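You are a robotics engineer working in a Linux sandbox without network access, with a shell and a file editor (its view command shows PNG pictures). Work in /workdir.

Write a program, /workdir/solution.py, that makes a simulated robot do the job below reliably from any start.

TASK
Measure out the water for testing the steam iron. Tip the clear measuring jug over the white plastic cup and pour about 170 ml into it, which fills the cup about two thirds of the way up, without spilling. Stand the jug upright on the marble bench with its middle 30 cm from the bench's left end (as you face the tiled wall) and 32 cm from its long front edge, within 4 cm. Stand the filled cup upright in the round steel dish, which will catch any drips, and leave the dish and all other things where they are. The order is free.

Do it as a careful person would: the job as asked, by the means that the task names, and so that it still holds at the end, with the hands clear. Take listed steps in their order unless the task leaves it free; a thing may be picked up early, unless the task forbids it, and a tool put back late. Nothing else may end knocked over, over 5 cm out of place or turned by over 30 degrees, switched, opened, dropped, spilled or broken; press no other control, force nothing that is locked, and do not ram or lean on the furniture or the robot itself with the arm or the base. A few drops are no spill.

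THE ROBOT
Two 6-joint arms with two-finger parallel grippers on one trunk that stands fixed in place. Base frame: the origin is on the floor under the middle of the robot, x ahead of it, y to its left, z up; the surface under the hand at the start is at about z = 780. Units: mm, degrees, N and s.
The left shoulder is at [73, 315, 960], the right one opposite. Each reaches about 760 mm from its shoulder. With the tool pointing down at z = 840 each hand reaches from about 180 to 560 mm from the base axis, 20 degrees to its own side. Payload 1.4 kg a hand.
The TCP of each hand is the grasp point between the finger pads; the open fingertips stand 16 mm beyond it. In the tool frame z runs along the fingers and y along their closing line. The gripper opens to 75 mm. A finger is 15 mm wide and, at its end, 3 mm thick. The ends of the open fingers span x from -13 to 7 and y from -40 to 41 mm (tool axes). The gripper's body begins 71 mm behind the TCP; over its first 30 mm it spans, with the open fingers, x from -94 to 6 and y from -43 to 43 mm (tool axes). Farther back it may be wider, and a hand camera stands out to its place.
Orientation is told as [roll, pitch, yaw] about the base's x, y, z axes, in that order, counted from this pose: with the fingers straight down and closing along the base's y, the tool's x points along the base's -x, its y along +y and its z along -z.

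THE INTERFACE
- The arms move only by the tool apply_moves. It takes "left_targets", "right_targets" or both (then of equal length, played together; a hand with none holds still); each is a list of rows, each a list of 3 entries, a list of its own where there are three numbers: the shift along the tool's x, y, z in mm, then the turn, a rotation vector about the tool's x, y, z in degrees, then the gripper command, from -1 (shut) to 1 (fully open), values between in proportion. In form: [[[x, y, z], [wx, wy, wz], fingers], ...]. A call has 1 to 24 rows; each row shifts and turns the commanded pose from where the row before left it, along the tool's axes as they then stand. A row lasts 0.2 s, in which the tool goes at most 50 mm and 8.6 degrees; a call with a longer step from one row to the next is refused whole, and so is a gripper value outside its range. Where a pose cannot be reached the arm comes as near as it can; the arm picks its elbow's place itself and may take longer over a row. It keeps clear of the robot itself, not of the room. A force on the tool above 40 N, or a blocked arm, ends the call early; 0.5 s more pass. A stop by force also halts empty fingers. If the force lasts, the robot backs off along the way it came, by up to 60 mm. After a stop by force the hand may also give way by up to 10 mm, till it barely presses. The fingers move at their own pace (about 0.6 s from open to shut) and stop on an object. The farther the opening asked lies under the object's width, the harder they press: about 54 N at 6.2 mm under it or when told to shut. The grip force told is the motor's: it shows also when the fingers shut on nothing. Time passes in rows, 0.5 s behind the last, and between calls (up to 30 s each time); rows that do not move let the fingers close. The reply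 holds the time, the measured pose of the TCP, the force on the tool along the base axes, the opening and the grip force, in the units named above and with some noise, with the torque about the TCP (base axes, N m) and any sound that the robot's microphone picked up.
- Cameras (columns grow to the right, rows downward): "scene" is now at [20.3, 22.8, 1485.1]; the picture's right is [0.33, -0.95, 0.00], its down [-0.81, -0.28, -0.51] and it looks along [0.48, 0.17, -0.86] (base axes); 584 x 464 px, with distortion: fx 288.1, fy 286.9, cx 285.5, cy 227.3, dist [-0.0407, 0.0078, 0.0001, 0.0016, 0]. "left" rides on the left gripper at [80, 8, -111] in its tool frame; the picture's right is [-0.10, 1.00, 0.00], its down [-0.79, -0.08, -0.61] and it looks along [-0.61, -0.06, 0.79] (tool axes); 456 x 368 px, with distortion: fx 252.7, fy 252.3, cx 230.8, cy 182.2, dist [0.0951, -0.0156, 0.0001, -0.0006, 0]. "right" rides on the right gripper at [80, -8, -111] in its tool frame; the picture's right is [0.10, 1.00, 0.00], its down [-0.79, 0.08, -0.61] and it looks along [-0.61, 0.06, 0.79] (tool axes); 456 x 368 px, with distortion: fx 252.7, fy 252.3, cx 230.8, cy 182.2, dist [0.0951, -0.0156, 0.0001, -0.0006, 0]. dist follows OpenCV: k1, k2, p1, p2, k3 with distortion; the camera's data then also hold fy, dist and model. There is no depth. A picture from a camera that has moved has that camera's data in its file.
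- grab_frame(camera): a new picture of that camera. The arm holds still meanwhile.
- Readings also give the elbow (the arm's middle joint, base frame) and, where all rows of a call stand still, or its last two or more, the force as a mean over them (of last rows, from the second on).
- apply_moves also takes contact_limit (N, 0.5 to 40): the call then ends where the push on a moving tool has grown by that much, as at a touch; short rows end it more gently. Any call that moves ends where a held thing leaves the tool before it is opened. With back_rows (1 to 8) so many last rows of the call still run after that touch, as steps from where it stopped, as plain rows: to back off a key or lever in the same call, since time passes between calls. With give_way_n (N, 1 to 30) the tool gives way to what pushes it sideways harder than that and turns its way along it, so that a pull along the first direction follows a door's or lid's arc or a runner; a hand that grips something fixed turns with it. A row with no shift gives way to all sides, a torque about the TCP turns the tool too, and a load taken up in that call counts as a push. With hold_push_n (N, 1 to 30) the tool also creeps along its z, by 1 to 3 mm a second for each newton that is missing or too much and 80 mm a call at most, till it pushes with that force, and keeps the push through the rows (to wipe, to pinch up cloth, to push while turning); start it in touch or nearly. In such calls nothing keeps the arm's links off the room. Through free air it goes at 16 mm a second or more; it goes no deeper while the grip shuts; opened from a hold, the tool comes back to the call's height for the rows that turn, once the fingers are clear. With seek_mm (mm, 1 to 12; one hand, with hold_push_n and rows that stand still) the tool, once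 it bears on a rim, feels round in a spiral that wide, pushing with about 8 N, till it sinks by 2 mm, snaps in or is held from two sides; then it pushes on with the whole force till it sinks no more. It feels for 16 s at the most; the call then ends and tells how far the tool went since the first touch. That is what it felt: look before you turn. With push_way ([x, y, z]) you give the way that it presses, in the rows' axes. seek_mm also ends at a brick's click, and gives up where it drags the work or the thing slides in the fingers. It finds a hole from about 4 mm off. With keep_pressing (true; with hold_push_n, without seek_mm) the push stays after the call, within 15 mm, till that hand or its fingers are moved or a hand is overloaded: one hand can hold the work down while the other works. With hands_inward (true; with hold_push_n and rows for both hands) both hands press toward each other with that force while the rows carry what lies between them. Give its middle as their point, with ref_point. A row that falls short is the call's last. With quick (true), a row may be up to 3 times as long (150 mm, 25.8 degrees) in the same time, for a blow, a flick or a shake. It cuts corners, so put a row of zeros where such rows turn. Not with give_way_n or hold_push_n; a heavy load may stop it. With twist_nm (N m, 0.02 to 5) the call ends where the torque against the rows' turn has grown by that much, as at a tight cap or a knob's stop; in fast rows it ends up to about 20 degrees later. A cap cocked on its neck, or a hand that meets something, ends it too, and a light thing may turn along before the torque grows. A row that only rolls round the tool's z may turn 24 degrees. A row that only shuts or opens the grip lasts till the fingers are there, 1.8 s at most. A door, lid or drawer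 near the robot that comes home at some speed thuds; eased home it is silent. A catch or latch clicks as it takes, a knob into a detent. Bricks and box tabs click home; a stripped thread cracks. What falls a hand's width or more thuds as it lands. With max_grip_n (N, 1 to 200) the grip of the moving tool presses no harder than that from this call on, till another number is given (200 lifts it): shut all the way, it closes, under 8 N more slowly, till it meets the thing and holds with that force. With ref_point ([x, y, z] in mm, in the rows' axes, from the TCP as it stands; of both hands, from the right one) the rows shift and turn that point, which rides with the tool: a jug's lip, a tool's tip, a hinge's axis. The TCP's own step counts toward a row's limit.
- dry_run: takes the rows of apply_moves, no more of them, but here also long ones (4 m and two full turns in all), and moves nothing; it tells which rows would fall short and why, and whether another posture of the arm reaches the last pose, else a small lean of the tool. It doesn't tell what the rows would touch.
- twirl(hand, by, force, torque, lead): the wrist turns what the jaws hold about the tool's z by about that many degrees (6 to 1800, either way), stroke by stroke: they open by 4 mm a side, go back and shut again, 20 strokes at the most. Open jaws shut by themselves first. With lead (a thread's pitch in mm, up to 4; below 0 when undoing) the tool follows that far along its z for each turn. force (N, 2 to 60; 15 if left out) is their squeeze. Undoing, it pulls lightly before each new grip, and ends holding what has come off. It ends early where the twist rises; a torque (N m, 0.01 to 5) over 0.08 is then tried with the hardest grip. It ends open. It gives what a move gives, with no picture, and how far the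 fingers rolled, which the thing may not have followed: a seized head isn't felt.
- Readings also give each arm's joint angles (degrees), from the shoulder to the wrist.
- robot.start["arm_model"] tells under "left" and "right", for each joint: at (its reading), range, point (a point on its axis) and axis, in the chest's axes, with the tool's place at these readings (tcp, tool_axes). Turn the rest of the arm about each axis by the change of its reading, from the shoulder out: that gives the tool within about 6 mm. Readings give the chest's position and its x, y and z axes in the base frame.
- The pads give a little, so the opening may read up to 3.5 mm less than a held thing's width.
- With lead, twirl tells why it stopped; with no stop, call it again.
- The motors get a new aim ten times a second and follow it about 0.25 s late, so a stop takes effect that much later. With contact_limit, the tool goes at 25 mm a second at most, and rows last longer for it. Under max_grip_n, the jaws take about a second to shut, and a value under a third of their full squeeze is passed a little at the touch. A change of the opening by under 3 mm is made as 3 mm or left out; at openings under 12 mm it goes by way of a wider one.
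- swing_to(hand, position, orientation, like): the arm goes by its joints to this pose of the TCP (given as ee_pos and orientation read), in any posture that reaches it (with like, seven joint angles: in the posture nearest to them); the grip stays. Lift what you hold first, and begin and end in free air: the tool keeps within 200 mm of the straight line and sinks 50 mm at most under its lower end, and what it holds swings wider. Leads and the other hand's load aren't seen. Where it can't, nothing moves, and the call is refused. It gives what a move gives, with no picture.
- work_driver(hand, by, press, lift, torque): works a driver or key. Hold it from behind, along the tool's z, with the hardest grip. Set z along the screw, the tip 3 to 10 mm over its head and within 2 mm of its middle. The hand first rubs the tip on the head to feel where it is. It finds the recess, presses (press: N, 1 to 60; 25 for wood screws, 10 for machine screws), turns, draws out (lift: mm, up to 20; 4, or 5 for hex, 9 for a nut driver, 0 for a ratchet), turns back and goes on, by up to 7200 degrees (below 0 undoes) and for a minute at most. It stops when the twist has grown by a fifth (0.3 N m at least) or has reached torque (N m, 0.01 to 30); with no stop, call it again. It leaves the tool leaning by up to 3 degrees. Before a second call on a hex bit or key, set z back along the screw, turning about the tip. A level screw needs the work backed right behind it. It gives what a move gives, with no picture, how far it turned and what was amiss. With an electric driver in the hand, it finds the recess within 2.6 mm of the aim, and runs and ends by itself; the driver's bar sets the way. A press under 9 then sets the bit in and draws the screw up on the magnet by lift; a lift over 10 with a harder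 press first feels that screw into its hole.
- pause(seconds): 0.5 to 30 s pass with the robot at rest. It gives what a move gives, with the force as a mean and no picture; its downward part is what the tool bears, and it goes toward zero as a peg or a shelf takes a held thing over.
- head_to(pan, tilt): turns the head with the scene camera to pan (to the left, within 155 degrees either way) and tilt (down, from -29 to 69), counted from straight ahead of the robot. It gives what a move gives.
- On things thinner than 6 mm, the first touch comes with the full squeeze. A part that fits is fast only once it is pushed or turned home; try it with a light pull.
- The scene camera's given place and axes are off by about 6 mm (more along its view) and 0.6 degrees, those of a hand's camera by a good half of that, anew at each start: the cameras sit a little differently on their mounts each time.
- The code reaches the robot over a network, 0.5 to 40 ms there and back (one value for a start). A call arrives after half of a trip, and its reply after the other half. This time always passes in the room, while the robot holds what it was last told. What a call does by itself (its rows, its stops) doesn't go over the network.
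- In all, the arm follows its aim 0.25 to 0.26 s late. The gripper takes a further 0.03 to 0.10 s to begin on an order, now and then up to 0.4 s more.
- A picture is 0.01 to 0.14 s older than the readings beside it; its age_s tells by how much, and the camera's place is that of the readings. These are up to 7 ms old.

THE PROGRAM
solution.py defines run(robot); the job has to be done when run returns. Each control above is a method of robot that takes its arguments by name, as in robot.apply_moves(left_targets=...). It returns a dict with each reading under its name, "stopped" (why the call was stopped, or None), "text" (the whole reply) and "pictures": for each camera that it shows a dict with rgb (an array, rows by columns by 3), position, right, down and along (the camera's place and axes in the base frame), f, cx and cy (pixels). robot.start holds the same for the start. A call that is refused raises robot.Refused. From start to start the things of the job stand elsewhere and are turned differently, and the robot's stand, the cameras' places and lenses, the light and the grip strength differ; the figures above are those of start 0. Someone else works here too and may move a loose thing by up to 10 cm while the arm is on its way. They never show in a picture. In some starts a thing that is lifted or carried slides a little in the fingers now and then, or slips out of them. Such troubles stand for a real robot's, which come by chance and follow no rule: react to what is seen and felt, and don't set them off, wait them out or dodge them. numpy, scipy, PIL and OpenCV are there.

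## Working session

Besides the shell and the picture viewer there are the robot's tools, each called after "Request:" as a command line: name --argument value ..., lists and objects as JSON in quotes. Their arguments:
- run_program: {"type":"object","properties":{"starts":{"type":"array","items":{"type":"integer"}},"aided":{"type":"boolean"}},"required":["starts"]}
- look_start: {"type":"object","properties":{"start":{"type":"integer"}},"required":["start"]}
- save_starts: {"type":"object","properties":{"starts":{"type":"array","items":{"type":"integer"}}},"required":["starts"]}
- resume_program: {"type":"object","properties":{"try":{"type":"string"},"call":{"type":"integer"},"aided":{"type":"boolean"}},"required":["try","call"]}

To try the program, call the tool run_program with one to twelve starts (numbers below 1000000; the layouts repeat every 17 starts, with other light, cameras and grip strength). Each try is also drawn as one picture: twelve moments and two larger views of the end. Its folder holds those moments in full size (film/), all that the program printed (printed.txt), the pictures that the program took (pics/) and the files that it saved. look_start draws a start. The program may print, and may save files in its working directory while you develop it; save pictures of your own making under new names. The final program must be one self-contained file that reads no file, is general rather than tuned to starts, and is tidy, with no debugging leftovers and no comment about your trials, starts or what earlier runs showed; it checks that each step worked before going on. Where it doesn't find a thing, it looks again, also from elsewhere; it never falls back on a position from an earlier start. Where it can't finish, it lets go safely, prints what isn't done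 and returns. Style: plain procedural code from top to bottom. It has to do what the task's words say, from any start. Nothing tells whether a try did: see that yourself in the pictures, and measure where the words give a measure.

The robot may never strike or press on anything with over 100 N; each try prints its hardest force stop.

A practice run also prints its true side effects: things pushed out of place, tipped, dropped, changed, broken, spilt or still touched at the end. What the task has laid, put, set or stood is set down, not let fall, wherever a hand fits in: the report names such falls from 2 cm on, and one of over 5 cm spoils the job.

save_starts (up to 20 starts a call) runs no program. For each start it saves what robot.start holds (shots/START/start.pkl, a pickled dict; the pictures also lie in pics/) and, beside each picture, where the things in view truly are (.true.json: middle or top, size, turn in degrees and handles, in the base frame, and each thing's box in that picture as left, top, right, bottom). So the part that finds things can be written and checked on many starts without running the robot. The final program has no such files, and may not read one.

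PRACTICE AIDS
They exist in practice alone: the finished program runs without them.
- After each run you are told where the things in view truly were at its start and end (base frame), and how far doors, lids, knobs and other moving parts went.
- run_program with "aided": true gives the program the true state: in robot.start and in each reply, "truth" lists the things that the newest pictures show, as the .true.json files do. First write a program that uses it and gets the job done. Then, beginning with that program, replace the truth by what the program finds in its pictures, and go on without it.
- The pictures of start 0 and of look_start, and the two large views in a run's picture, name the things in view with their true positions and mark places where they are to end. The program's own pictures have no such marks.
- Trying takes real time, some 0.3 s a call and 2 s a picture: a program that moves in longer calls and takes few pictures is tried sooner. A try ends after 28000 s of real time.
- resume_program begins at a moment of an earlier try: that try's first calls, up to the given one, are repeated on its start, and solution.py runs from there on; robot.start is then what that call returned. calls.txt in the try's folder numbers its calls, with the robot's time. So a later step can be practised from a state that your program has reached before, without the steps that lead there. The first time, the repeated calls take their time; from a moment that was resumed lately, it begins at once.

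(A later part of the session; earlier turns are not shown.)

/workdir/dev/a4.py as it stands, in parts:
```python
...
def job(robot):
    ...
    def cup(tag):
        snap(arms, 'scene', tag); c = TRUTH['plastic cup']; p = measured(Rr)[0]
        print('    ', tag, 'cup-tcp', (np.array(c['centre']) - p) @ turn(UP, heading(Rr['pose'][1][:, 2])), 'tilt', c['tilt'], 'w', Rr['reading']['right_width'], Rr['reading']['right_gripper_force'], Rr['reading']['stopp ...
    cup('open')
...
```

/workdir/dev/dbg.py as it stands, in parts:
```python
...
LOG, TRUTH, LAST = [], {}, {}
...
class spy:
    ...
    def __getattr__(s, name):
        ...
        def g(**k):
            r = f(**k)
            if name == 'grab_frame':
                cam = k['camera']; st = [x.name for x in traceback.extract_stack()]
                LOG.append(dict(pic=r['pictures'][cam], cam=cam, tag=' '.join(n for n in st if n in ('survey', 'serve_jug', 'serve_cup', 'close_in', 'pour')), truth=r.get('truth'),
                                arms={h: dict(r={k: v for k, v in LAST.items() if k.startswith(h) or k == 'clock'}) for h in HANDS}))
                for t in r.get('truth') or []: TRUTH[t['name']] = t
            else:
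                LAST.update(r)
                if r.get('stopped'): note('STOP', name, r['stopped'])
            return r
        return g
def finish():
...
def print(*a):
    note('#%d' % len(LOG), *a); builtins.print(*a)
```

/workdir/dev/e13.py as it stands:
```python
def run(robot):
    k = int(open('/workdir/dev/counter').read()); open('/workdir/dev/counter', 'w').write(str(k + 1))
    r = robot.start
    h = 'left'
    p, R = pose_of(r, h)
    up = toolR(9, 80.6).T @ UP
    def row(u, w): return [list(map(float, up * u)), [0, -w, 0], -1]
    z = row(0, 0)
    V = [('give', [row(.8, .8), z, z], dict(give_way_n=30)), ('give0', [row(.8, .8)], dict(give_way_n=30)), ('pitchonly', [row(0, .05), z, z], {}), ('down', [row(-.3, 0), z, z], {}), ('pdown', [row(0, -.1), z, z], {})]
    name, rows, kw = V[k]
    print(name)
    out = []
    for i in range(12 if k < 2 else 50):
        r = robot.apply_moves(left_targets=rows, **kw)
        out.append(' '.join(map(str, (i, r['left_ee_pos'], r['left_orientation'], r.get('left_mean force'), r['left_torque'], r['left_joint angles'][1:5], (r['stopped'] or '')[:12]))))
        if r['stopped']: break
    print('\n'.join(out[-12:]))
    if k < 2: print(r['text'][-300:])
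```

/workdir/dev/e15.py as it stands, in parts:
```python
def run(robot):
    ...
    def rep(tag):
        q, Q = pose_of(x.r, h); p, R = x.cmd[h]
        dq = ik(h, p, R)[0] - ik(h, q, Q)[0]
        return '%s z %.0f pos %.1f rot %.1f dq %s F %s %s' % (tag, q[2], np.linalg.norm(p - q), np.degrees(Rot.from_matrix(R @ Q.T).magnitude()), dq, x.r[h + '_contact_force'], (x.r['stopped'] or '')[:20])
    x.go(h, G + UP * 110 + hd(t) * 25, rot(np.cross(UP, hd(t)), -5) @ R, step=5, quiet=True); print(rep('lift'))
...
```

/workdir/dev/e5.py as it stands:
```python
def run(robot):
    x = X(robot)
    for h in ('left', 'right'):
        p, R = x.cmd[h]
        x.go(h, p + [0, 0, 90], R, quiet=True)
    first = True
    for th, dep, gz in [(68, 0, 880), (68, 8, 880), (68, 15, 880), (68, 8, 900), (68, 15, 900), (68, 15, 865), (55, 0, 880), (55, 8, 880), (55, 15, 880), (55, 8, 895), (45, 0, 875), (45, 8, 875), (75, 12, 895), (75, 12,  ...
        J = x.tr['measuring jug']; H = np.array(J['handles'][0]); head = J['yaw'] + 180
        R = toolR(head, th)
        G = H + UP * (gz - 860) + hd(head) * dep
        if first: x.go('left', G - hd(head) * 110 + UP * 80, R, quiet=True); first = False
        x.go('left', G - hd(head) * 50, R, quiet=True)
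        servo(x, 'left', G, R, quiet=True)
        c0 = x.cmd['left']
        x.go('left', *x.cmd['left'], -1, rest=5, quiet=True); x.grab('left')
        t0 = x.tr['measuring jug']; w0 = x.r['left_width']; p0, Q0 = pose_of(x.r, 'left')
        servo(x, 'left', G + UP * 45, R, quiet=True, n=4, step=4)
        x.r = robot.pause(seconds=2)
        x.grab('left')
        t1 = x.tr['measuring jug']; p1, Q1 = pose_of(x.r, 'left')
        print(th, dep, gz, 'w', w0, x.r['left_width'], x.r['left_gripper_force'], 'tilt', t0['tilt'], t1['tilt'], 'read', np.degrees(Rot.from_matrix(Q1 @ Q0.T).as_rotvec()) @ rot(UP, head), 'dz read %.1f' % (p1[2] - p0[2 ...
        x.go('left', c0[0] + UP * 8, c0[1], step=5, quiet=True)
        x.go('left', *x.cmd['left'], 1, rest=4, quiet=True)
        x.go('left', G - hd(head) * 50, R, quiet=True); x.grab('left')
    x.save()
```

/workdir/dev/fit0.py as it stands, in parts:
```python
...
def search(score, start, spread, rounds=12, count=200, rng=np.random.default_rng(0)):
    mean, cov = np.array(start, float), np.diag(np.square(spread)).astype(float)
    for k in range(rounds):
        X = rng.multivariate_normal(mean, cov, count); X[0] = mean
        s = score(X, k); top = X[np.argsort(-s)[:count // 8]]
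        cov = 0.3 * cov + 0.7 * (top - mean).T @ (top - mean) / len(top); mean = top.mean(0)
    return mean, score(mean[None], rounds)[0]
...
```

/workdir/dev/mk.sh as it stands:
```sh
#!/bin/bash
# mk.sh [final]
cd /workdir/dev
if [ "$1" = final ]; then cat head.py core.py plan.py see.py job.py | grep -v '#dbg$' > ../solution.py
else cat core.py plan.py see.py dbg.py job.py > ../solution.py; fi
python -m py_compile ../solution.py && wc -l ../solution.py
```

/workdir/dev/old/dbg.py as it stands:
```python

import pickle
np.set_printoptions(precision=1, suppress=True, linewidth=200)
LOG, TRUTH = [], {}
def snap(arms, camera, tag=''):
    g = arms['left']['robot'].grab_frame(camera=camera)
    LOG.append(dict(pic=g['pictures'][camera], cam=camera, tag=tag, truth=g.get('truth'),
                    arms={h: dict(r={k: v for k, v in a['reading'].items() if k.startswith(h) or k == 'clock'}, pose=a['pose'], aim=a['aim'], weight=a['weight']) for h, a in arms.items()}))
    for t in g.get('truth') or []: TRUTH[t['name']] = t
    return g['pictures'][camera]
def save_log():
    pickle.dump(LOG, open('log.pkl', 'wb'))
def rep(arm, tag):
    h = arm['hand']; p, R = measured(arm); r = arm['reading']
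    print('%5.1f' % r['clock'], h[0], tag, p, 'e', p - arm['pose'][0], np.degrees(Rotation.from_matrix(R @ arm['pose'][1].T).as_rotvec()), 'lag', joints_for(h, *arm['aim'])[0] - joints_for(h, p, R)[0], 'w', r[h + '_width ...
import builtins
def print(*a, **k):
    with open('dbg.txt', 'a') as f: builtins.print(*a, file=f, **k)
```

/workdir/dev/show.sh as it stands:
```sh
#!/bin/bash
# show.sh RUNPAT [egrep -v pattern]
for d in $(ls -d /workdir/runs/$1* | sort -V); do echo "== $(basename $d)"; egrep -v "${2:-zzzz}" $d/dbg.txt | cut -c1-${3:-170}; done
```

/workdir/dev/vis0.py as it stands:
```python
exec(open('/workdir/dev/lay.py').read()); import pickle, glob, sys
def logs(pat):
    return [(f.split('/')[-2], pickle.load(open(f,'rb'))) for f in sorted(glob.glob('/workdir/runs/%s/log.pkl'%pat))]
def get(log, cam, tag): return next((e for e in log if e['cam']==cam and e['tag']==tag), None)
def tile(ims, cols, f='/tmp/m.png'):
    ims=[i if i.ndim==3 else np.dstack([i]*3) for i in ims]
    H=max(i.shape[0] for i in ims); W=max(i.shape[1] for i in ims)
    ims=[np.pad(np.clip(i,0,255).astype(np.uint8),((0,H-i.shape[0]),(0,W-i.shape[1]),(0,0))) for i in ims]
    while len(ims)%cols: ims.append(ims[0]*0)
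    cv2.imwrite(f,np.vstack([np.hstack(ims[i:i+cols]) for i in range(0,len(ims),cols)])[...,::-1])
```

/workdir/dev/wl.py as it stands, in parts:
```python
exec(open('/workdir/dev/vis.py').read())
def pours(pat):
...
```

```bash
cd /workdir; dev/show.sh 044 '^scan|^jug off|vol 0 ' | cut -c1-150
```

```text
== 044_start0
over 0.54 [  9.6 -15.2   4.4] 38.52 81.38
close 80.00 0.46 [-7.4  5.2 -4.8] [-3.2 -3.2  0. ] 83.83
close 42.00 0.48 [ 3.  -8.  -4.9] [-0.3  2.  -3.2] 81.73
 40.7 l grasp [444.9 339.8 863.8] e [-0.1 -0.6  0.7] [ 0.3 -1.1 -0.7] trim [-0.2  0.5 -0.2 -0.6  0.9 -0.1] w 9.60
 43.7 l lifted [441.3 337.8 885.4] e [-3.7 -2.6 -7.7] [-0.7  2.4 -0. ] trim [ 0.  -0.2 -0.2 -1.3  0.7 -0.1] w 9.60
watch 0.79 [-9.4 -5.6  2.7] [-0.   1.4  0. ] onset 47.14 side 1
   jug 0.56 cup 0.81 lip [-13.1  12.5  68.4] rot [ 2.4 -4.6  3.3] 
   jug 0.48 cup 0.81 lip [-21.1  -2.1  66.4] rot [-2.7 -0.7 -3.1] 
   jug 0.54 cup 0.81 lip [-16.1   9.3  55.4] rot [ 2.2 -0.3  3.3] 
   jug 0.63 cup 0.80 lip [-8.5  2.6 41. ] rot [-0.7  0.3 -0.9] 
wl 0.48 t 71.3 tilt 49.5 meas 48.9 vol 28 rate 15    jug 0.55 cup 0.77 lip [-6.   2.9 35.2] rot [ 0.7 -0.5  2.3] 
wl 0.57 t 72.3 tilt 50.9 meas 50.7 vol 43 rate 22    jug 0.54 cup 0.75 lip [-5.5 -0.9 33.6] rot [-0.4 -0.4  1.5] 
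wl 0.57 t 73.2 tilt 52.3 meas 51.9 vol 65 rate 19    jug 0.55 cup 0.74 lip [-5.8  0.9 32.5] rot [ 0.8 -0.3  2.6] 
wl 0.62 t 74.2 tilt 53.5 meas 53.2 vol 94 rate 27    jug 0.53 cup 0.72 lip [-6.3  1.1 31.6] rot [ 0.7 -0.4  2.4] 
wl 0.66 t 75.1 tilt 54.3 meas 54.0 vol 117 rate 27    jug 0.55 cup 0.74 lip [-5.8  1.5 31.4] rot [ 1.6 -0.5  2.9] 
wl 0.67 t 76.1 tilt 54.8 meas 54.7 vol 139 rate 24 wl 0.87 
POURED vol 157 cup 0.82
 99.7 l lowered [693.  176.8 871.8] e [ 1.7 -0.5 10.6] [ 1.2 -1.   0.5] trim [-0.  0. -0. -0.  0.  0.] w 9.60
close 80.00 0.72 [ -1.   -0.9 -11.7] [1.9 2.7 0. ] None
close 45.00 0.74 [-1.4 -0.1  2.8] [ 1.3 -1.  -0. ] None
close 24.00 0.71 [ 0.   2.  -0.7] [-0.2  0.1 -0. ] None
133.5 r grasp [415.2  75.8 841.1] e [0.2 0.4 0.1] [ 0.1 -0.1  0.2] trim [ 0.   0.3 -0.3 -0.2 -0.1  0. ] w 69.30
dish in place ((0.39), ([-1.9,  0.9,  0. ]))
144.6 r cup down [ 477.3 -144.3  853.8] e [ 0.2 -0.4  0.7] [-0.1 -0.  -0.2] trim [ 0.1 -0.1 -0.1 -0.6 -0.1 -0. ] w 68.70
dish in place ((0.48), ([-1.7,  0.4,  0. ]))
#32 A step did not work: the cup was not seen
dish in place ((0.48), ([-0.3,  0.2,  0. ]))
#37 A step did not work: the cup was not seen
dish in place ((0.49), ([ 0.3, -0.4,  0. ]))
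#42 A step did not work: the cup was not seen
#47 A step did not work: the cup was not seen
dish in place ((0.5), ([ 0.7, -0.5,  0. ]))
#52 A step did not work: the cup was not seen
dish in place ((0.48), ([-0.8,  0.6,  0. ]))
#56 Not done: the cup does not stand in the dish
== 044_start1
over 0.61 [34.4  2.2 16.3] 44.29 82.19
close 80.00 0.31 [-11.5   4.6  -1.8] [4.7 7.1 4.9] 81.14
#3 A step did not work: the left hand does not see clearly what it is to take
over 0.0 [-0.  0.  0.] -0.02 82.16
#5 A step did not work: the jug is not seen where it stood
over 0.0 [0. 0. 0.] -0.00 83.04
#7 A step did not work: the jug is not seen where it stood
over 0.0 [ 0. -0. -0.] -0.01 83.58
#9 A step did not work: the jug is not seen where it stood
over 0.0 [0. 0. 0.] -0.01 81.96
#11 A step did not work: the jug is not seen where it stood
over 0.0 [-0.  0. -0.] -0.01 82.52
#13 A step did not work: the jug is not seen where it stood
over 0.0 [ 0. -0.  0.] 0.02 82.31
#15 A step did not work: the jug is not seen where it stood
#16 Not done: the cup is not filled
#16 Not done: the jug does not stand at its place
#16 Not done: the cup does not stand in the dish
== 044_start2
over 0.65 [-1.9 -7.   4.7] -77.57 83.32
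close 72.00 0.56 [ 1.6 -3.7 -1.3] [-1.7  1.3  2. ] 79.45
close 42.00 0.51 [-1.4 -2.1  3. ] [ 0.2 -1.2 -0.6] 79.57
 41.5 l grasp [451.1 273.  852.5] e [ 1.2 -0.9  1.4] [-1.  -0.7  0.5] trim [-0.1  0.2 -0.4  0.5 -0.2  0.1] w 9.80
 45.4 l lifted [445.5 273.4 872.7] e [-4.4 -0.5 -8.4] [ 0.5  2.1 -0.2] trim [ 0.  -0.1 -0.4 -2.3 -0.2  0.1] w 9.70
watch 0.83 [-4.4 -1.   8.3] [0.8 1.2 0. ] onset 48.10 side -1
   jug 0.48 cup 0.84 lip [-27.   -4.8  64. ] rot [-0.9  0.2 -2.4] 
   jug 0.52 cup 0.84 lip [-21.8  -2.8  58.3] rot [-0.9 -0.1 -1.8] 
   jug 0.52 cup 0.84 lip [-8.9  3.2 50.7] rot [-0.5  0.6 -0.2] 
   jug 0.52 cup 0.84 lip [-7.5  0.1 40.8] rot [-0.  -0.1 -0.3] 
wl 0.40 t 66.7 tilt 43.5 meas 43.4 vol 22 rate 11    jug 0.54 cup 0.84 lip [-5.9  0.4 38.4] rot [ 0.4 -0.8 -0.2] 
wl 0.41 t 67.7 tilt 44.9 meas 44.8 vol 26 rate 13    jug 0.53 cup 0.84 lip [-6.8 -1.1 34.8] rot [ 0.4 -0.8 -0.5] 
wl 0.38 t 68.6 tilt 46.3 meas 46.1 vol 26 rate 2    jug 0.53 cup 0.83 lip [-7.6 -0.3 30.8] rot [ 1.1 -0.7 -0.1] 
wl 0.34 t 69.6 tilt 47.7 meas 47.4 vol 26 rate 0    jug 0.54 cup 0.82 lip [-8.8 -0.5 31.1] rot [ 1.4 -0.7  0.1] 
wl 0.27 t 70.6 tilt 49.1 meas 49.0 vol 26 rate 0    jug 0.56 cup 0.80 lip [-7.2 -0.7 31.4] rot [ 1.2 -0.8 -0.1] 
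wl 0.45 t 71.6 tilt 50.5 meas 50.5 vol 26 rate 0    jug 0.57 cup 0.81 lip [-6.7  0.8 32. ] rot [ 1.5 -0.8 -0.1] 
wl 0.75 t 72.5 tilt 51.9 meas 51.8 vol 40 rate 8    jug 0.56 cup 0.80 lip [-7.3  0.4 31.7] rot [ 1.5 -0.9  0. ] 
wl 0.75 t 73.6 tilt 53.3 meas 53.3 vol 62 rate 18    jug 0.55 cup 0.79 lip [-8.1  1.4 30.5] rot [ 2.3 -1.4  0.4] 
wl 0.78 t 74.6 tilt 54.5 meas 54.6 vol 86 rate 22    jug 0.53 cup 0.79 lip [-6.4  2.4 32.5] rot [ 2.1 -1.8  0.5] 
wl 0.75 t 75.6 tilt 55.4 meas 55.4 vol 115 rate 27    jug 0.53 cup 0.80 lip [-4.9  1.8 32.5] rot [ 1.7 -2.2  0.4] 
wl 0.75 t 76.6 tilt 55.9 meas 55.9 vol 135 rate 24 wl 0.92 
POURED vol 152 cup 0.84
 95.5 l lowered [697.9 277.8 866.7] e [ 3.5  1.8 13.2] [-1.8  0.1  0.6] trim [-0. -0. -0. -0. -0. -0.] w 9.80
close 80.00 0.73 [ 0.3 -1.9  2.1] [3.7 1.  0. ] None
close 45.00 0.75 [ 0.7 -1.9 -1.4] [-1.   1.4 -0. ] None
close 24.00 0.68 [ 0.8  1.3 -1.8] [ 0.2  0.2 -0. ] None
131.5 r grasp [ 562.  -101.7  834.5] e [ 0.7 -1.   0.7] [-0.  -0.1  0.1] trim [ 0.   0.3 -0.2  0.1  0.3  0. ] w 68.70
dish in place ((0.45), ([-1.2, -0.2,  0. ]))
144.1 r cup down [ 756.3 -164.1  851. ] e [3.1 1.9 5.1] [ 0.1 -0.9  0.1] trim [ 0.1  0.6 -0.8 -0.1 -0.   0.1] w 68.70
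== 044_start3
over 0.55 [22.8  9.3 13.3] 52.17 82.53
close 80.00 0.52 [-10.5   4.3  -8.9] [ 0.5 -6.3  2.3] 80.65
close 42.00 0.39 [ 2.7 -4.1 -2.7] [1.6 4.  0.6] 81.29
 38.5 l grasp [414.9 273.3 864.3] e [-0.5 -1.   0.1] [ 0.1 -0.  -0.1] trim [ 0.  -0.  -0.3  0.3  0.9 -0. ] w 9.60
 41.5 l lifted [411.6 275.7 886.7] e [-3.8  1.4 -7.5] [0.1 2.3 0.8] trim [ 0.  -0.3 -0.3 -1.1 -0.1 -0. ] w 9.60
watch 0.79 [ 10.8 -24.8  -3. ] [-3.9  0.1  0. ] onset 47.34 side 1
   jug 0.47 cup 0.79 lip [-17.2   2.4  52.5] rot [ 3.2 -1.4 -3.4] 
   jug 0.46 cup 0.77 lip [-14.8   1.8  71.1] rot [ 0.1  0.3 -0.1] 
   jug 0.48 cup 0.78 lip [-13.7   0.6  59.1] rot [0.7 0.8 1.6] 
   jug 0.38 cup 0.59 lip [-2.3  5.9 44.9] rot [ 0.5 -1.4  0.5] 
wl 0.61 t 66.8 tilt 48.3 meas 48.1 vol 37 rate 18    jug 0.45 cup 0.54 lip [-3.4 -1.3 36.8] rot [-2.6  0.6 -0.6] 
wl 0.50 t 67.8 tilt 49.7 meas 49.6 vol 63 rate 30    jug 0.41 cup 0.59 lip [-4.8  1.4 33.7] rot [-1.6  0.9  0.5] 
wl 0.58 t 68.7 tilt 51.0 meas 50.9 vol 84 rate 25    jug 0.42 cup 0.55 lip [-5.5  0.8 33.5] rot [-1.4  1.1  1. ] 
wl 0.45 t 69.7 tilt 51.9 meas 51.8 vol 111 rate 25    jug 0.42 cup 0.54 lip [-5.8 -0.5 35. ] rot [-1.3  1.2  1.3] 
wl 0.51 t 70.6 tilt 52.4 meas 52.1 vol 130 rate 24    jug 0.41 cup 0.55 lip [-5.  -1.5 33.2] rot [-1.8  1.9  1. ] 
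wl 0.58 t 71.5 tilt 52.8 meas 52.6 vol 150 rate 22 wl 0.86 
POURED vol 165 cup 0.81
 93.1 l lowered [528.1 219.3 869.8] e [0.6 1.3 0.4] [ 1.2 -0.4  0.3] trim [-0. -0. -0. -0. -0.  0.] w 9.60
close 80.00 0.68 [ 10.7 -11.6   4.9] [-4.7  3.4  0. ] None
close 45.00 0.63 [-5.9 -0.6  3.5] [ 0.6 -1.  -0. ] None
close 24.00 0.65 [ 0.9  1.2 -2.3] [0.2 0.9 0. ] None
131.0 r grasp [482.2  57.1 827.8] e [-0.9 -0.5  0.7] [-0.2  0.1 -0. ] trim [ 0.1  0.  -0.4  1.1  0.4  0.4] w 68.80
dish in place ((0.35), ([-0.4, -0.5,  0. ]))
142.2 r cup down [ 445.9 -116.4  840.7] e [4.8 0.8 1.7] [ 0.1 -0.3 -0. ] trim [ 0.2 -0.5 -0.8  0.9  0.2  0.1] w 68.80
dish in place ((0.46), ([-2.1,  1. ,  0. ]))
#31 A step did not work: the cup was not seen
dish in place ((0.47), ([-0.,  0.,  0.]))
#36 A step did not work: the cup was not seen
dish in place ((0.46), ([-0.3,  0.6,  0. ]))
#41 A step did not work: the cup was not seen
dish in place ((0.47), ([ 0.6, -0.6,  0. ]))
#46 A step did not work: the cup was not seen
dish in place ((0.48), ([-0.2, -0.1,  0. ]))
#51 A step did not work: the cup was not seen
dish in place ((0.47), ([-0.3,  0.3,  0. ]))
#56 A step did not work: the cup was not seen
== 044_start4
over 0.53 [-13.3  16.9   5.3] 111.51 84.18
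close 80.00 0.47 [ 5.6  1.3 -7.8] [-1.5 -0.8 -2.7] 81.19
close 42.00 0.45 [-1.4 -1.7  1.4] [-0.5 -0.5  0.1] 80.17
 41.2 l grasp [559.9 219.9 858.1] e [ 0.7 -0.3  1.4] [ 1.1  0.3 -0.7] trim [ 0.7  0.2 -0.3  0.2  0.6 -0.1] w 9.70
 44.9 l lifted [556.4 222.9 879.4] e [-2.8  2.7 -7.3] [0.1 1.5 0.2] trim [ 0.  -0.4 -0.3 -1.3  0.6  0. ] w 9.70
watch 0.81 [-4.5  0.1 -5.8] [-2.4  1.   0. ] onset 47.84 side 1
   jug 0.51 cup 0.80 lip [-24.8  -4.6  51.5] rot [ 1.8 -3.9  0.4] 
   jug 0.56 cup 0.78 lip [-15.6   1.5  73. ] rot [ 1.2 -0.7  1.2] 
   jug 0.49 cup 0.79 lip [-12.5   5.2  56.7] rot [0.2 0.  0.6] 
   jug 0.42 cup 0.74 lip [-5.1  7.1 40. ] rot [0.6 1.3 1.6] 
wl 0.46 t 72.9 tilt 50.2 meas 49.6 vol 32 rate 17    jug 0.50 cup 0.59 lip [-2.6  0.7 40.1] rot [ 1.5 -0.5  2. ] 
wl 0.59 t 73.9 tilt 51.6 meas 51.1 vol 54 rate 27    jug 0.52 cup 0.58 lip [-4.1 -3.3 38.6] rot [-0.3 -0.8  0.6] 
wl 0.57 t 74.9 tilt 53.0 meas 52.4 vol 71 rate 20    jug 0.47 cup 0.56 lip [-2.6  0.5 32.7] rot [-1.3 -1.5  0.7] 
wl 0.54 t 75.9 tilt 54.1 meas 53.6 vol 105 rate 25    jug 0.47 cup 0.57 lip [-3.6  1.4 32. ] rot [-0.1 -1.7  1.1] 
wl 0.54 t 76.9 tilt 54.7 meas 54.1 vol 123 rate 26    jug 0.48 cup 0.61 lip [-3.7 -2.8 33.7] rot [-1.7 -1.8  0.1] 
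wl 0.41 t 77.9 tilt 55.1 meas 54.5 vol 146 rate 20 wl 0.84 
POURED vol 158 cup 0.82
 98.5 l lowered [519.7 211.2 863.9] e [ 6.6  1.2 10.9] [ 0.6 -2.2  0.3] trim [-0. -0. -0. -0. -0.  0.] w 9.70
close 80.00 0.64 [6.  8.4 6.8] [-3.3  3.8  0. ] None
close 45.00 0.72 [-0.1  2.  -2.9] [ 0.1 -0.6  0. ] None
close 24.00 0.7 [-1.  -0.3  0.5] [ 0.2 -0.6  0. ] None
132.8 r grasp [529.6  61.1 829.1] e [-0.2  0.3  0. ] [-0.1  0.1 -0. ] trim [ 0.1  0.3 -0.2  0.  -0.2 -0.1] w 68.80
dish in place ((0.49), ([ 0.6, -1.1,  0. ]))
144.5 r cup down [ 409.7 -238.4  842.6] e [1.1 0.9 1.7] [-0.1 -0.7  0.2] trim [-0.  -0.2 -0.  -0.2 -0.1  0. ] w 68.80
dish in place ((0.49), ([-0.3,  0.5,  0. ]))
== 044_start6
over 0.59 [14.6  3.5  9.8] -134.45 82.83
close 80.00 0.62 [12.6  9.7 -3.9] [ 4.9 -2.5  3.7] 78.20
close 42.00 0.55 [-3.8 -1.1  1.4] [-0.2 -0.  -0. ] 78.24
 41.5 l grasp [522.  313.9 859.2] e [ 1.3 -1.6  1.9] [-0.9  0.4  0.5] trim [-0.6  0.2 -0.2  0.6 -0.3  0.4] w 9.90
#4 A step did not work: the left hand lost its hold
over 0.56 [14.9  2.7  7.9] -146.71 82.55
close 80.00 0.58 [14.9  8.5 -4.5] [ 4.5 -3.5  2.1] 80.06
close 42.00 0.56 [-4.1  0.1  2. ] [-0.2 -0.2  0.7] 79.00
 82.4 l grasp [523.1 289.7 857.1] e [ 0.7 -0.9  2.1] [-1.   0.9  0.6] trim [-0.7  0.7  0.2  0.1 -0.2 -0.1] w 9.90
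 85.3 l lifted [523.  284.3 895.8] e [ 0.6 -6.3 10.8] [-1.5 -0.6 -0.9] trim [-0.3  0.3  0.   0.4 -0.2  0.3] w 11.20
watch 0.78 [ 2.6 -6.7  1.1] [-2.5 -0.2  0. ] onset 48.35 side -1
   jug 0.46 cup 0.81 lip [-34.5  15.3  20.1] rot [-3.4 -4.7  5. ] 
   jug 0.41 cup 0.81 lip [-20.6   4.9  66.5] rot [ 1.8 -0.6  3.3] 
   jug 0.39 cup 0.81 lip [-10.4  -6.3  51.5] rot [-1.2  0.7 -1.5] 
   jug 0.45 cup 0.78 lip [-0.2 -2.4 39.9] rot [-1.5 -0.5 -1.2] 
wl 0.63 t 111.5 tilt 52.2 meas 51.5 vol 34 rate 17    jug 0.52 cup 0.74 lip [-3.7 -1.3 31.6] rot [-0.5 -1.8 -0.7] 
wl 0.73 t 112.4 tilt 53.6 meas 53.0 vol 62 rate 30    jug 0.49 cup 0.73 lip [-6.7 -2.  26.7] rot [-1.4 -1.  -0.3] 
wl 0.74 t 113.3 tilt 54.8 meas 54.5 vol 91 rate 30    jug 0.50 cup 0.72 lip [-6.7 -1.9 26. ] rot [-1.6 -0.9 -0.3] 
wl 0.77 t 114.2 tilt 55.6 meas 55.0 vol 115 rate 30    jug 0.50 cup 0.73 lip [-4.8 -0.5 26.1] rot [-0.8 -1.  -0.3] 
wl 0.78 t 115.2 tilt 56.1 meas 55.3 vol 139 rate 26 wl 0.92 
POURED vol 155 cup 0.81
133.8 l lowered [685.7 156.6 887.4] e [ 9.8 -4.7 40.9] [-2.7 -5.1 -2.2] trim [-0. -0. -0. -0. -0. -0.] w 8.30
close 80.00 0.68 [ 1.5 -0.6  3. ] [-2.1 -1.1  0. ] None
close 45.00 0.65 [-2.1 -0.4  2.9] [ 0.2 -0.3  0. ] None
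close 24.00 0.65 [ 1.3 -1.5 -1.6] [-1.3 -0.2 -0. ] None
166.2 r grasp [ 385.6 -127.8  833.8] e [0.6 1.  1.1] [ 0.3 -0.3  0.2] trim [ 0.2  0.1  0.  -0.4 -0.5  0.1] w 70.10
dish in place ((0.5), ([ 0.6, -0.1,  0. ]))
180.6 r cup down [ 416.1 -341.   847.6] e [ 2.1 -2.3  2.9] [-0.3 -0.8 -0.2] trim [ 0.1 -0.  -0.  -0.6 -0.3  0.3] w 69.40
```

View /workdir/runs/044_start6/film.png

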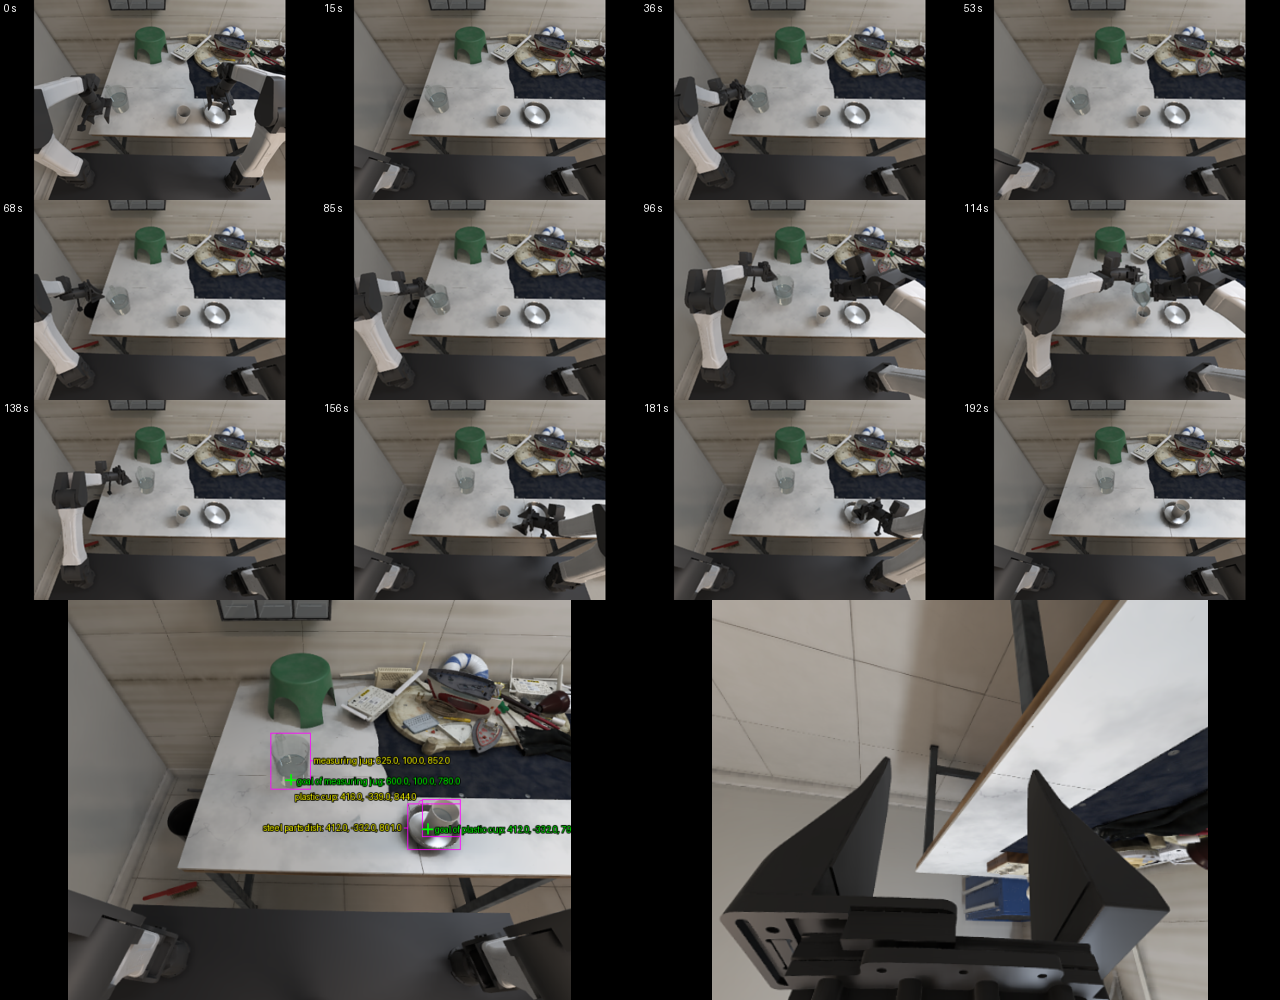

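```bash
cd /workdir/dev; cat > /tmp/t.py <<'E'
exec(open('/workdir/dev/vis.py').read())
L = dict(logs('044*'))
ims = []
def add(n, k, sc=1):
    e = L['044_start%d' % n][k]; im = e['pic']['rgb']
    im = np.ascontiguousarray(im if e['cam'] == 'scene' else im[::-1, ::-1])[:368, :456].copy(); cv2.putText(im, '%d:%d' % (n, k), (3, 14), 0, .5, (255, 255, 0), 1); ims.append(im)
for n, k in ((1, 1), (1, 2), (1, 4), (3, 17), (4, 20), (6, 9)): add(n, k)
tile(ims, 3)
for k in (1, 2, 3, 4): print({a: b for a, b in L['044_start1'][k]['arms']['left']['r'].items() if 'pos' in a or 'ori' in a or 'joint' in a})
for e in L['044_start6'][:11]:
    for t in e['truth']:
        if 'jug' in t['name']: print(e['cam'], e['tag'], t['centre'], t['yaw'], t['tilt'], t['handles'], e['arms']['left']['r']['left_ee_pos'], e['arms']['left']['r']['left_width'])
E
python /tmp/t.py; sed -n 18,30p ../runs/044_start6/calls.txt | cut -c1-200
```

```text
{'left_ee_pos': [466.6, 229.9, 1012.9], 'left_orientation': [-4.7, -12.2, -12.6], 'left_joint angles': [8.0, 33.6, 0.0, 52.4, 82.2, 84.3, -4.6], "left joints allow a turn about the tool's z of": [110.0, -120.0]}
{'left_ee_pos': [358.5, 194.2, 866.8], 'left_orientation': [-29.4, -55.6, -25.9], 'left_joint angles': [-2.1, 1.5, 0.0, 148.3, -9.2, 39.6, -24.6], "left joints allow a turn about the tool's z of": [90.0, -150.0]}
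{'left_ee_pos': [107.6, 574.3, 1086.6], 'left_orientation': [21.0, -14.0, 65.1], 'left_joint angles': [-67.8, 0.3, 0.0, 81.2, 83.5, 110.3, -2.8], "left joints allow a turn about the tool's z of": [120.0, -130.0]}
{'left_ee_pos': [217.9, 580.0, 1096.0], 'left_orientation': [12.8, -17.3, 50.8], 'left_joint angles': [-54.1, 9.4, 0.0, 67.5, 85.1, 101.8, -3.2], "left joints allow a turn about the tool's z of": [120.0, -130.0]}
scene survey [473.0, 254.0, 852.0] 49.0 0 [[526.0, 314.0, 860.0]] [100.5, 528.0, 1013.0] 74.9
left serve_jug [473.0, 254.0, 852.0] 49.0 0 [[526.0, 314.0, 860.0]] [392.9, 246.0, 1017.4] 38.1
left serve_jug close_in [473.0, 254.0, 852.0] 49.0 0 [[526.0, 314.0, 860.0]] [468.1, 364.0, 856.3] 38.1
left serve_jug close_in [473.0, 254.0, 852.0] 49.0 0 [[526.0, 314.0, 860.0]] [487.1, 344.7, 853.2] 38.1
scene survey [462.0, 242.0, 852.0] 36.0 0 [[527.0, 289.0, 860.0]] [101.5, 526.3, 1011.1] 37.8
left serve_jug [462.0, 242.0, 852.0] 36.0 0 [[527.0, 289.0, 860.0]] [380.8, 240.5, 1017.4] 37.8
left serve_jug close_in [462.0, 242.0, 852.0] 36.0 0 [[527.0, 289.0, 860.0]] [482.4, 349.7, 855.2] 37.8
left serve_jug close_in [462.0, 242.0, 852.0] 36.0 0 [[527.0, 289.0, 860.0]] [496.4, 326.1, 852.0] 37.8
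right serve_jug pour [466.0, 226.0, 865.0] 36.0 4 [[532.0, 273.0, 866.0]] [523.9, 286.4, 893.2] 9.9
right serve_jug pour [528.0, -115.0, 872.0] 8.0 24 [[598.0, -106.0, 911.0]] [586.5, -101.7, 949.0] 9.6
right serve_jug pour [511.0, -117.0, 934.0] 4.0 29 [[577.0, -112.0, 980.0]] [566.3, -102.2, 1014.9] 9.6
18 38.5 s apply_moves
19 39.6 s apply_moves
20 41.5 s apply_moves
21 42.3 s swing_to
22 43.0 s swing_to
23 44.7 s apply_moves
24 47.4 s apply_moves
25 52.8 s apply_moves
26 54.7 s apply_moves
27 55.7 s head_to
28 55.7 s grab_frame
29 61.5 s apply_moves
30 62.5 s apply_moves
```

View /tmp/m.png

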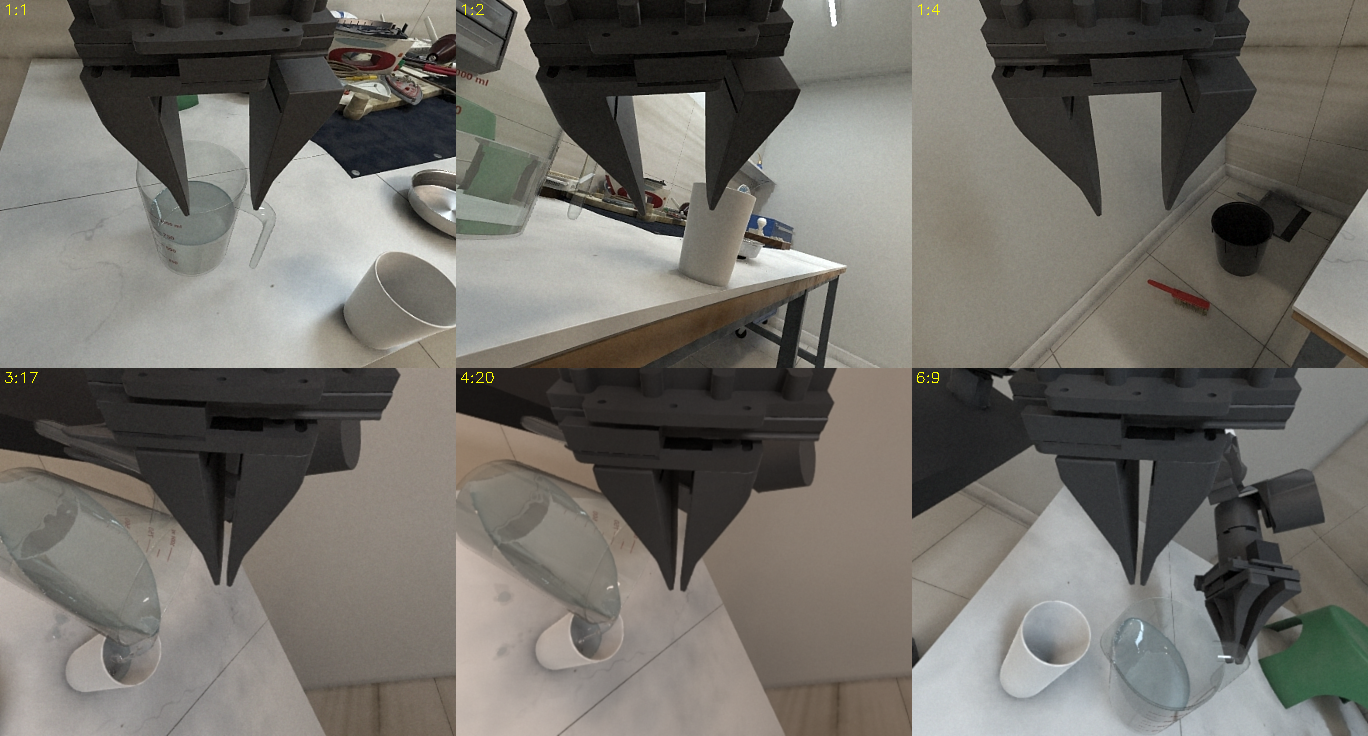

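```bash
cd /workdir/dev; python - <<'E'
s = open('dbg.py').read()
s = s.replace("""                LAST.update(r)
""", """                LAST.update(r)
                with open('replies.txt', 'a') as f2: builtins.print(name, {a: b for a, b in k.items() if 'targets' not in a and a != 'like'}, [x.name for x in traceback.extract_stack()][-5:-1], r['text'].replace('\\n', ' | '), file=f2)
""")
open('dbg.py', 'w').write(s)
E
./mk.sh
```

```text
1066 ../solution.py
```

Request:
run_program --starts '[1,6]' --aided true

```text
start 1: the program ran to its end; ended at 88 s after 63 calls; force stops 0; side effects: none; picture: runs/045_start1/film.png
truly, at the start (base frame, mm): measuring jug middle [568.0, 210.0, 852.0], turned -138.0 degrees; plastic cup middle [414.0, 42.0, 830.0], turned 167.0 degrees; marble bench top top [810.0, 110.0, 780.0], turned -90.0 degrees; screw dish top [514.0, -225.0, 794.0], turned -90.0 degrees; steel parts dish middle [514.0, -225.0, 801.0], turned -90.0 degrees
truly, at the end (base frame, mm): measuring jug middle [568.0, 210.0, 852.0], turned -138.0 degrees; plastic cup middle [414.0, 42.0, 830.0], turned 167.0 degrees; marble bench top top [810.0, 110.0, 780.0], turned -90.0 degrees; screw dish top [514.0, -225.0, 794.0], turned -90.0 degrees
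A step did not work: the left hand does not see clearly what it is to take
A step did not work: the jug is not seen where it stood
A step did not work: the jug is not seen where it stood
A step did not work: the jug is not seen where it stood
A step did not work: the jug is not seen where it stood
A step did not work: the jug is not seen where it stood
A step did not work: the jug is not seen where it stood
Not done: the cup is not filled
Not done: the jug does not stand at its place
Not done: the cup does not stand in the dish

start 6: the program ran to its end; ended at 195 s after 136 calls; force stops 0; side effects: none; picture: runs/045_start6/film.png
truly, at the start (base frame, mm): measuring jug middle [473.0, 254.0, 852.0], turned 49.0 degrees; plastic cup middle [383.0, -127.0, 830.0], turned -160.0 degrees; marble bench top top [710.0, 10.0, 780.0], turned -90.0 degrees; screw dish top [412.0, -332.0, 794.0], turned -83.0 degrees; steel parts dish middle [412.0, -332.0, 801.0], turned -83.0 degrees
truly, at the end (base frame, mm): measuring jug middle [616.0, 108.0, 852.0], turned 32.0 degrees; plastic cup middle [416.0, -337.0, 844.0], turned 167.0 degrees; marble bench top top [710.0, 10.0, 780.0], turned -90.0 degrees; screw dish top [412.0, -332.0, 794.0], turned -83.0 degrees; steel parts dish middle [412.0, -332.0, 801.0], turned -83.0 degrees
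truly, parts that move: large fibre router front antenna turns from 4 (shut) to 95 (open) degrees: 4.4 at the start, 4.4 to 4.4 on the way, 4.4 at the end; bit case lid turns from 0 (shut) to 165 (open) degrees: -0 at the start, -0 to -0 on the way, -0 at the end
A step did not work: the left hand lost its hold
```

```bash
cd /workdir/runs; head -2 045_start1/replies.txt | cut -c1-900; cat > /workdir/dev/rp.sh <<'E'
#!/bin/bash
# rp.sh RUNDIR hand from to
sed -n "$3,$4p" /workdir/runs/$1/replies.txt | python -c "
import sys, re
h = '$2'
for l in sys.stdin:
    g = lambda k: (re.search(k + r': ([^|]*)', l) or [0, ''])[1].strip()
    print(l.split()[0][:5], re.findall(r\"'(\w+)'\", l[l.index('} ['):l.index(']', l.index('} ['))])[-3:], g('clock'), g(h + '_ee_pos'), g(h + '_contact_force'), 'w', g(h + '_width'), g(h + '_gripper_force'), ' '.join(x for x in l.split('|') if 'sound' in x or 'stopped' in x or 'short' in x or 'heard' in x)[-160:])
"
E
chmod +x /workdir/dev/rp.sh; egrep 'grasp|lifted|#' 045_start6/dbg.txt | cut -c1-150; /workdir/dev/rp.sh 045_start6 left 14 62 | egrep 'swing|grasp|withd' | head -24
```

```text
apply_moves {} ['<module>', 'run', 'follow', 'send'] clock: 2.0 | left_ee_pos: [414.3, 302.4, 1007.5] | left_orientation: [0.3, -4.3, 0.1] | left_contact_force: [-0.4, -0.1, -1.6] | left_torque: [-0.03, -0.47, 0.0] | left_width: 75.0 | left_gripper_force: 0.1 | left_joint angles: [-0.2, 25.4, 0.0, 66.5, 83.8, 90.3, -0.1] | left_elbow: [193.3, 300.9, 1197.9] | right_ee_pos: [398.0, -300.3, 884.6] | right_orientation: [0.5, -0.2, 0.0] | right_contact_force: [0.1, 0.3, -1.3] | right_torque: [-0.02, 0.01, 0.0] | right_width: 75.0 | right_gripper_force: 0.1 | right_joint angles: [-0.3, 26.8, 0.0, 93.2, 59.8, 89.5, -0.3] | right_elbow: [198.9, -301.1, 1196.1] |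 left joints allow a turn about the tool's z of: [120.0, -120.0] | chest position: [0.0, -0.1, 960.0] | chest axes: [[1.0, 0.0, 0.0], [0.0, 1.0, 0.0], [0.0, 0.0, 1.0]] | head pan, tilt: [0.4, 55.9]
apply_moves {} ['<module>', 'run', 'follow', 'send'] clock: 4.1 | left_ee_pos: [414.3, 302.4, 1007.5] | left_orientation: [0.3, -4.3, 0.1] | left_contact_force: [-1.0, -0.6, -2.5] | left_torque: [-0.03, -0.45, 0.04] | left_width: 75.0 | left_gripper_force: 0.0 | left_joint angles: [-0.2, 25.4, 0.0, 66.5, 83.8, 90.3, -0.1] | left_elbow: [193.3, 300.9, 1197.9] | right_ee_pos: [396.9, -300.3, 1009.2] | right_orientation: [0.5, -0.3, 0.0] | right_contact_force: [-4.4, 0.5, -2.1] | right_torque: [0.0, -0.02, 0.0] | right_width: 75.0 | right_gripper_force: 0.0 | right_joint angles: [-0.2, 25.2, 0.0, 66.9, 87.6, 89.5, -0.2] | right_elbow: [193.0, -300.9, 1199.1] | right joints allow a turn about the tool's z of: [120.0, -120.0] | chest position: [0.0, -0.1, 960.0] | chest axes: [[1.0, 0.0, 0.0], [0.0, 1.0, 0.0], [0.0, 0.0, 1.0]] | head pan, tilt: [0.4, 55.9]
 44.4 l grasp [521.7 314.5 860.9] e [ 0.5 -0.3  3.2] [-1.1  0.5  0.4] trim [-0.6  0.3  0.3  0.8 -0.6  0.2] w 9.90
#4 A step did not work: the left hand lost its hold
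 87.2 l grasp [536.1 267.3 856.9] e [-0.7 -0.1  2.8] [-0.9  1.3  0.5] trim [-0.6  0.5 -0.2  0.7 -0.1  0.1] w 9.90
 90.2 l lifted [536.2 266.8 876. ] e [-0.6 -0.6 -8.1] [1. 1. 0.] trim [-0.3 -0.3 -0.2  0.5 -1.   0. ] w 9.90
171.8 r grasp [ 385.6 -127.6  833.1] e [ 0.7 -0.1  0.3] [ 0.1 -0.4  0.1] trim [ 0.2 -0.  -0.1  0.2 -0.3  0.1] w 70.40
apply ['grasp', 'set_fingers', 'send'] 44.4 [521.7, 314.5, 860.9] [0.0, 0.4, 2.1] w 9.9 49.7 
swing ['serve_jug', 'lift_jug', 'bear'] 45.2 [524.1, 317.2, 857.4] [-4.7, -2.1, -1.3] w 9.6 50.1 
swing ['serve_jug', 'lift_jug', 'bear'] 45.9 [514.0, 309.7, 853.3] [-4.3, -3.0, -10.0] w 9.6 50.4 
swing ['serve_jug', 'lift_jug', 'bear'] 46.7 [516.5, 305.2, 890.7] [0.3, -2.3, -10.7] w 14.7 24.5 
apply ['withdraw', 'set_fingers', 'send'] 48.4 [515.6, 300.6, 895.9] [-0.9, -0.6, -4.0] w 37.8 0.1 
apply ['withdraw', 'follow', 'send'] 51.1 [470.0, 350.5, 898.8] [0.0, 0.0, 1.0] w 37.8 0.1 
apply ['grasp', 'set_fingers', 'send'] 87.2 [536.1, 267.3, 856.9] [0.8, 1.4, 2.1] w 9.9 49.9 
swing ['serve_jug', 'lift_jug', 'bear'] 88.0 [540.0, 269.3, 852.6] [-8.1, -3.5, -1.6] w 9.9 50.0 
swing ['serve_jug', 'lift_jug', 'bear'] 88.8 [534.5, 267.0, 855.4] [-0.9, -1.0, -7.7] w 9.9 50.1 
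swing ['serve_jug', 'lift_jug', 'bear'] 89.5 [534.0, 266.1, 868.2] [4.9, 2.3, -10.8] w 9.9 50.1 
swing ['serve_jug', 'lift_jug', 'bear'] 90.2 [536.2, 266.8, 876.0] [-4.7, -3.3, -9.2] w 9.9 50.2 
swing ['pour', 'carry', 'bear'] 100.7 [570.9, 197.8, 911.2] [-0.9, 0.1, -6.4] w 9.9 50.1 
swing ['pour', 'carry', 'bear'] 101.6 [589.7, 128.7, 921.9] [-7.7, 0.6, -7.2] w 9.9 50.1 
swing ['pour', 'carry', 'bear'] 102.4 [598.5, 56.6, 939.3] [-13.0, 1.7, -7.8] w 9.9 49.9 
swing ['pour', 'carry', 'bear'] 103.3 [597.0, -18.4, 955.1] [-4.2, 0.6, -9.8] w 9.9 49.8 
swing ['pour', 'carry', 'bear'] 104.1 [591.6, -78.3, 958.6] [-1.0, -0.7, -6.3] w 9.9 50.3 
swing ['pour', 'carry', 'bear'] 104.9 [586.1, -101.9, 959.9] [12.4, -5.0, -7.6] w 9.9 49.7 
swing ['pour', 'tip', 'bear'] 106.2 [580.0, -111.8, 988.1] [11.3, -6.7, -6.6] w 9.9 50.3 
swing ['pour', 'tip', 'bear'] 107.5 [564.3, -114.2, 991.3] [9.0, -5.1, -6.7] w 9.9 49.8 
swing ['pour', 'tip', 'bear'] 108.8 [554.8, -112.8, 994.0] [13.3, -8.7, -7.7] w 9.9 49.7 
swing ['pour', 'tip', 'bear'] 110.1 [551.1, -114.6, 999.2] [8.0, -4.7, -8.2] w 9.9 50.4 
swing ['pour', 'tip', 'bear'] 111.1 [551.1, -114.4, 1001.5] [8.8, -5.9, -8.0] w 9.9 49.7 
swing ['pour', 'tip', 'bear'] 112.1 [550.3, -114.7, 1003.3] [8.7, -5.5, -7.3] w 9.9 50.2 
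swing ['pour', 'tip', 'bear'] 113.0 [547.5, -115.6, 1006.4] [9.9, -5.4, -6.3] w 9.9 50.0 
```

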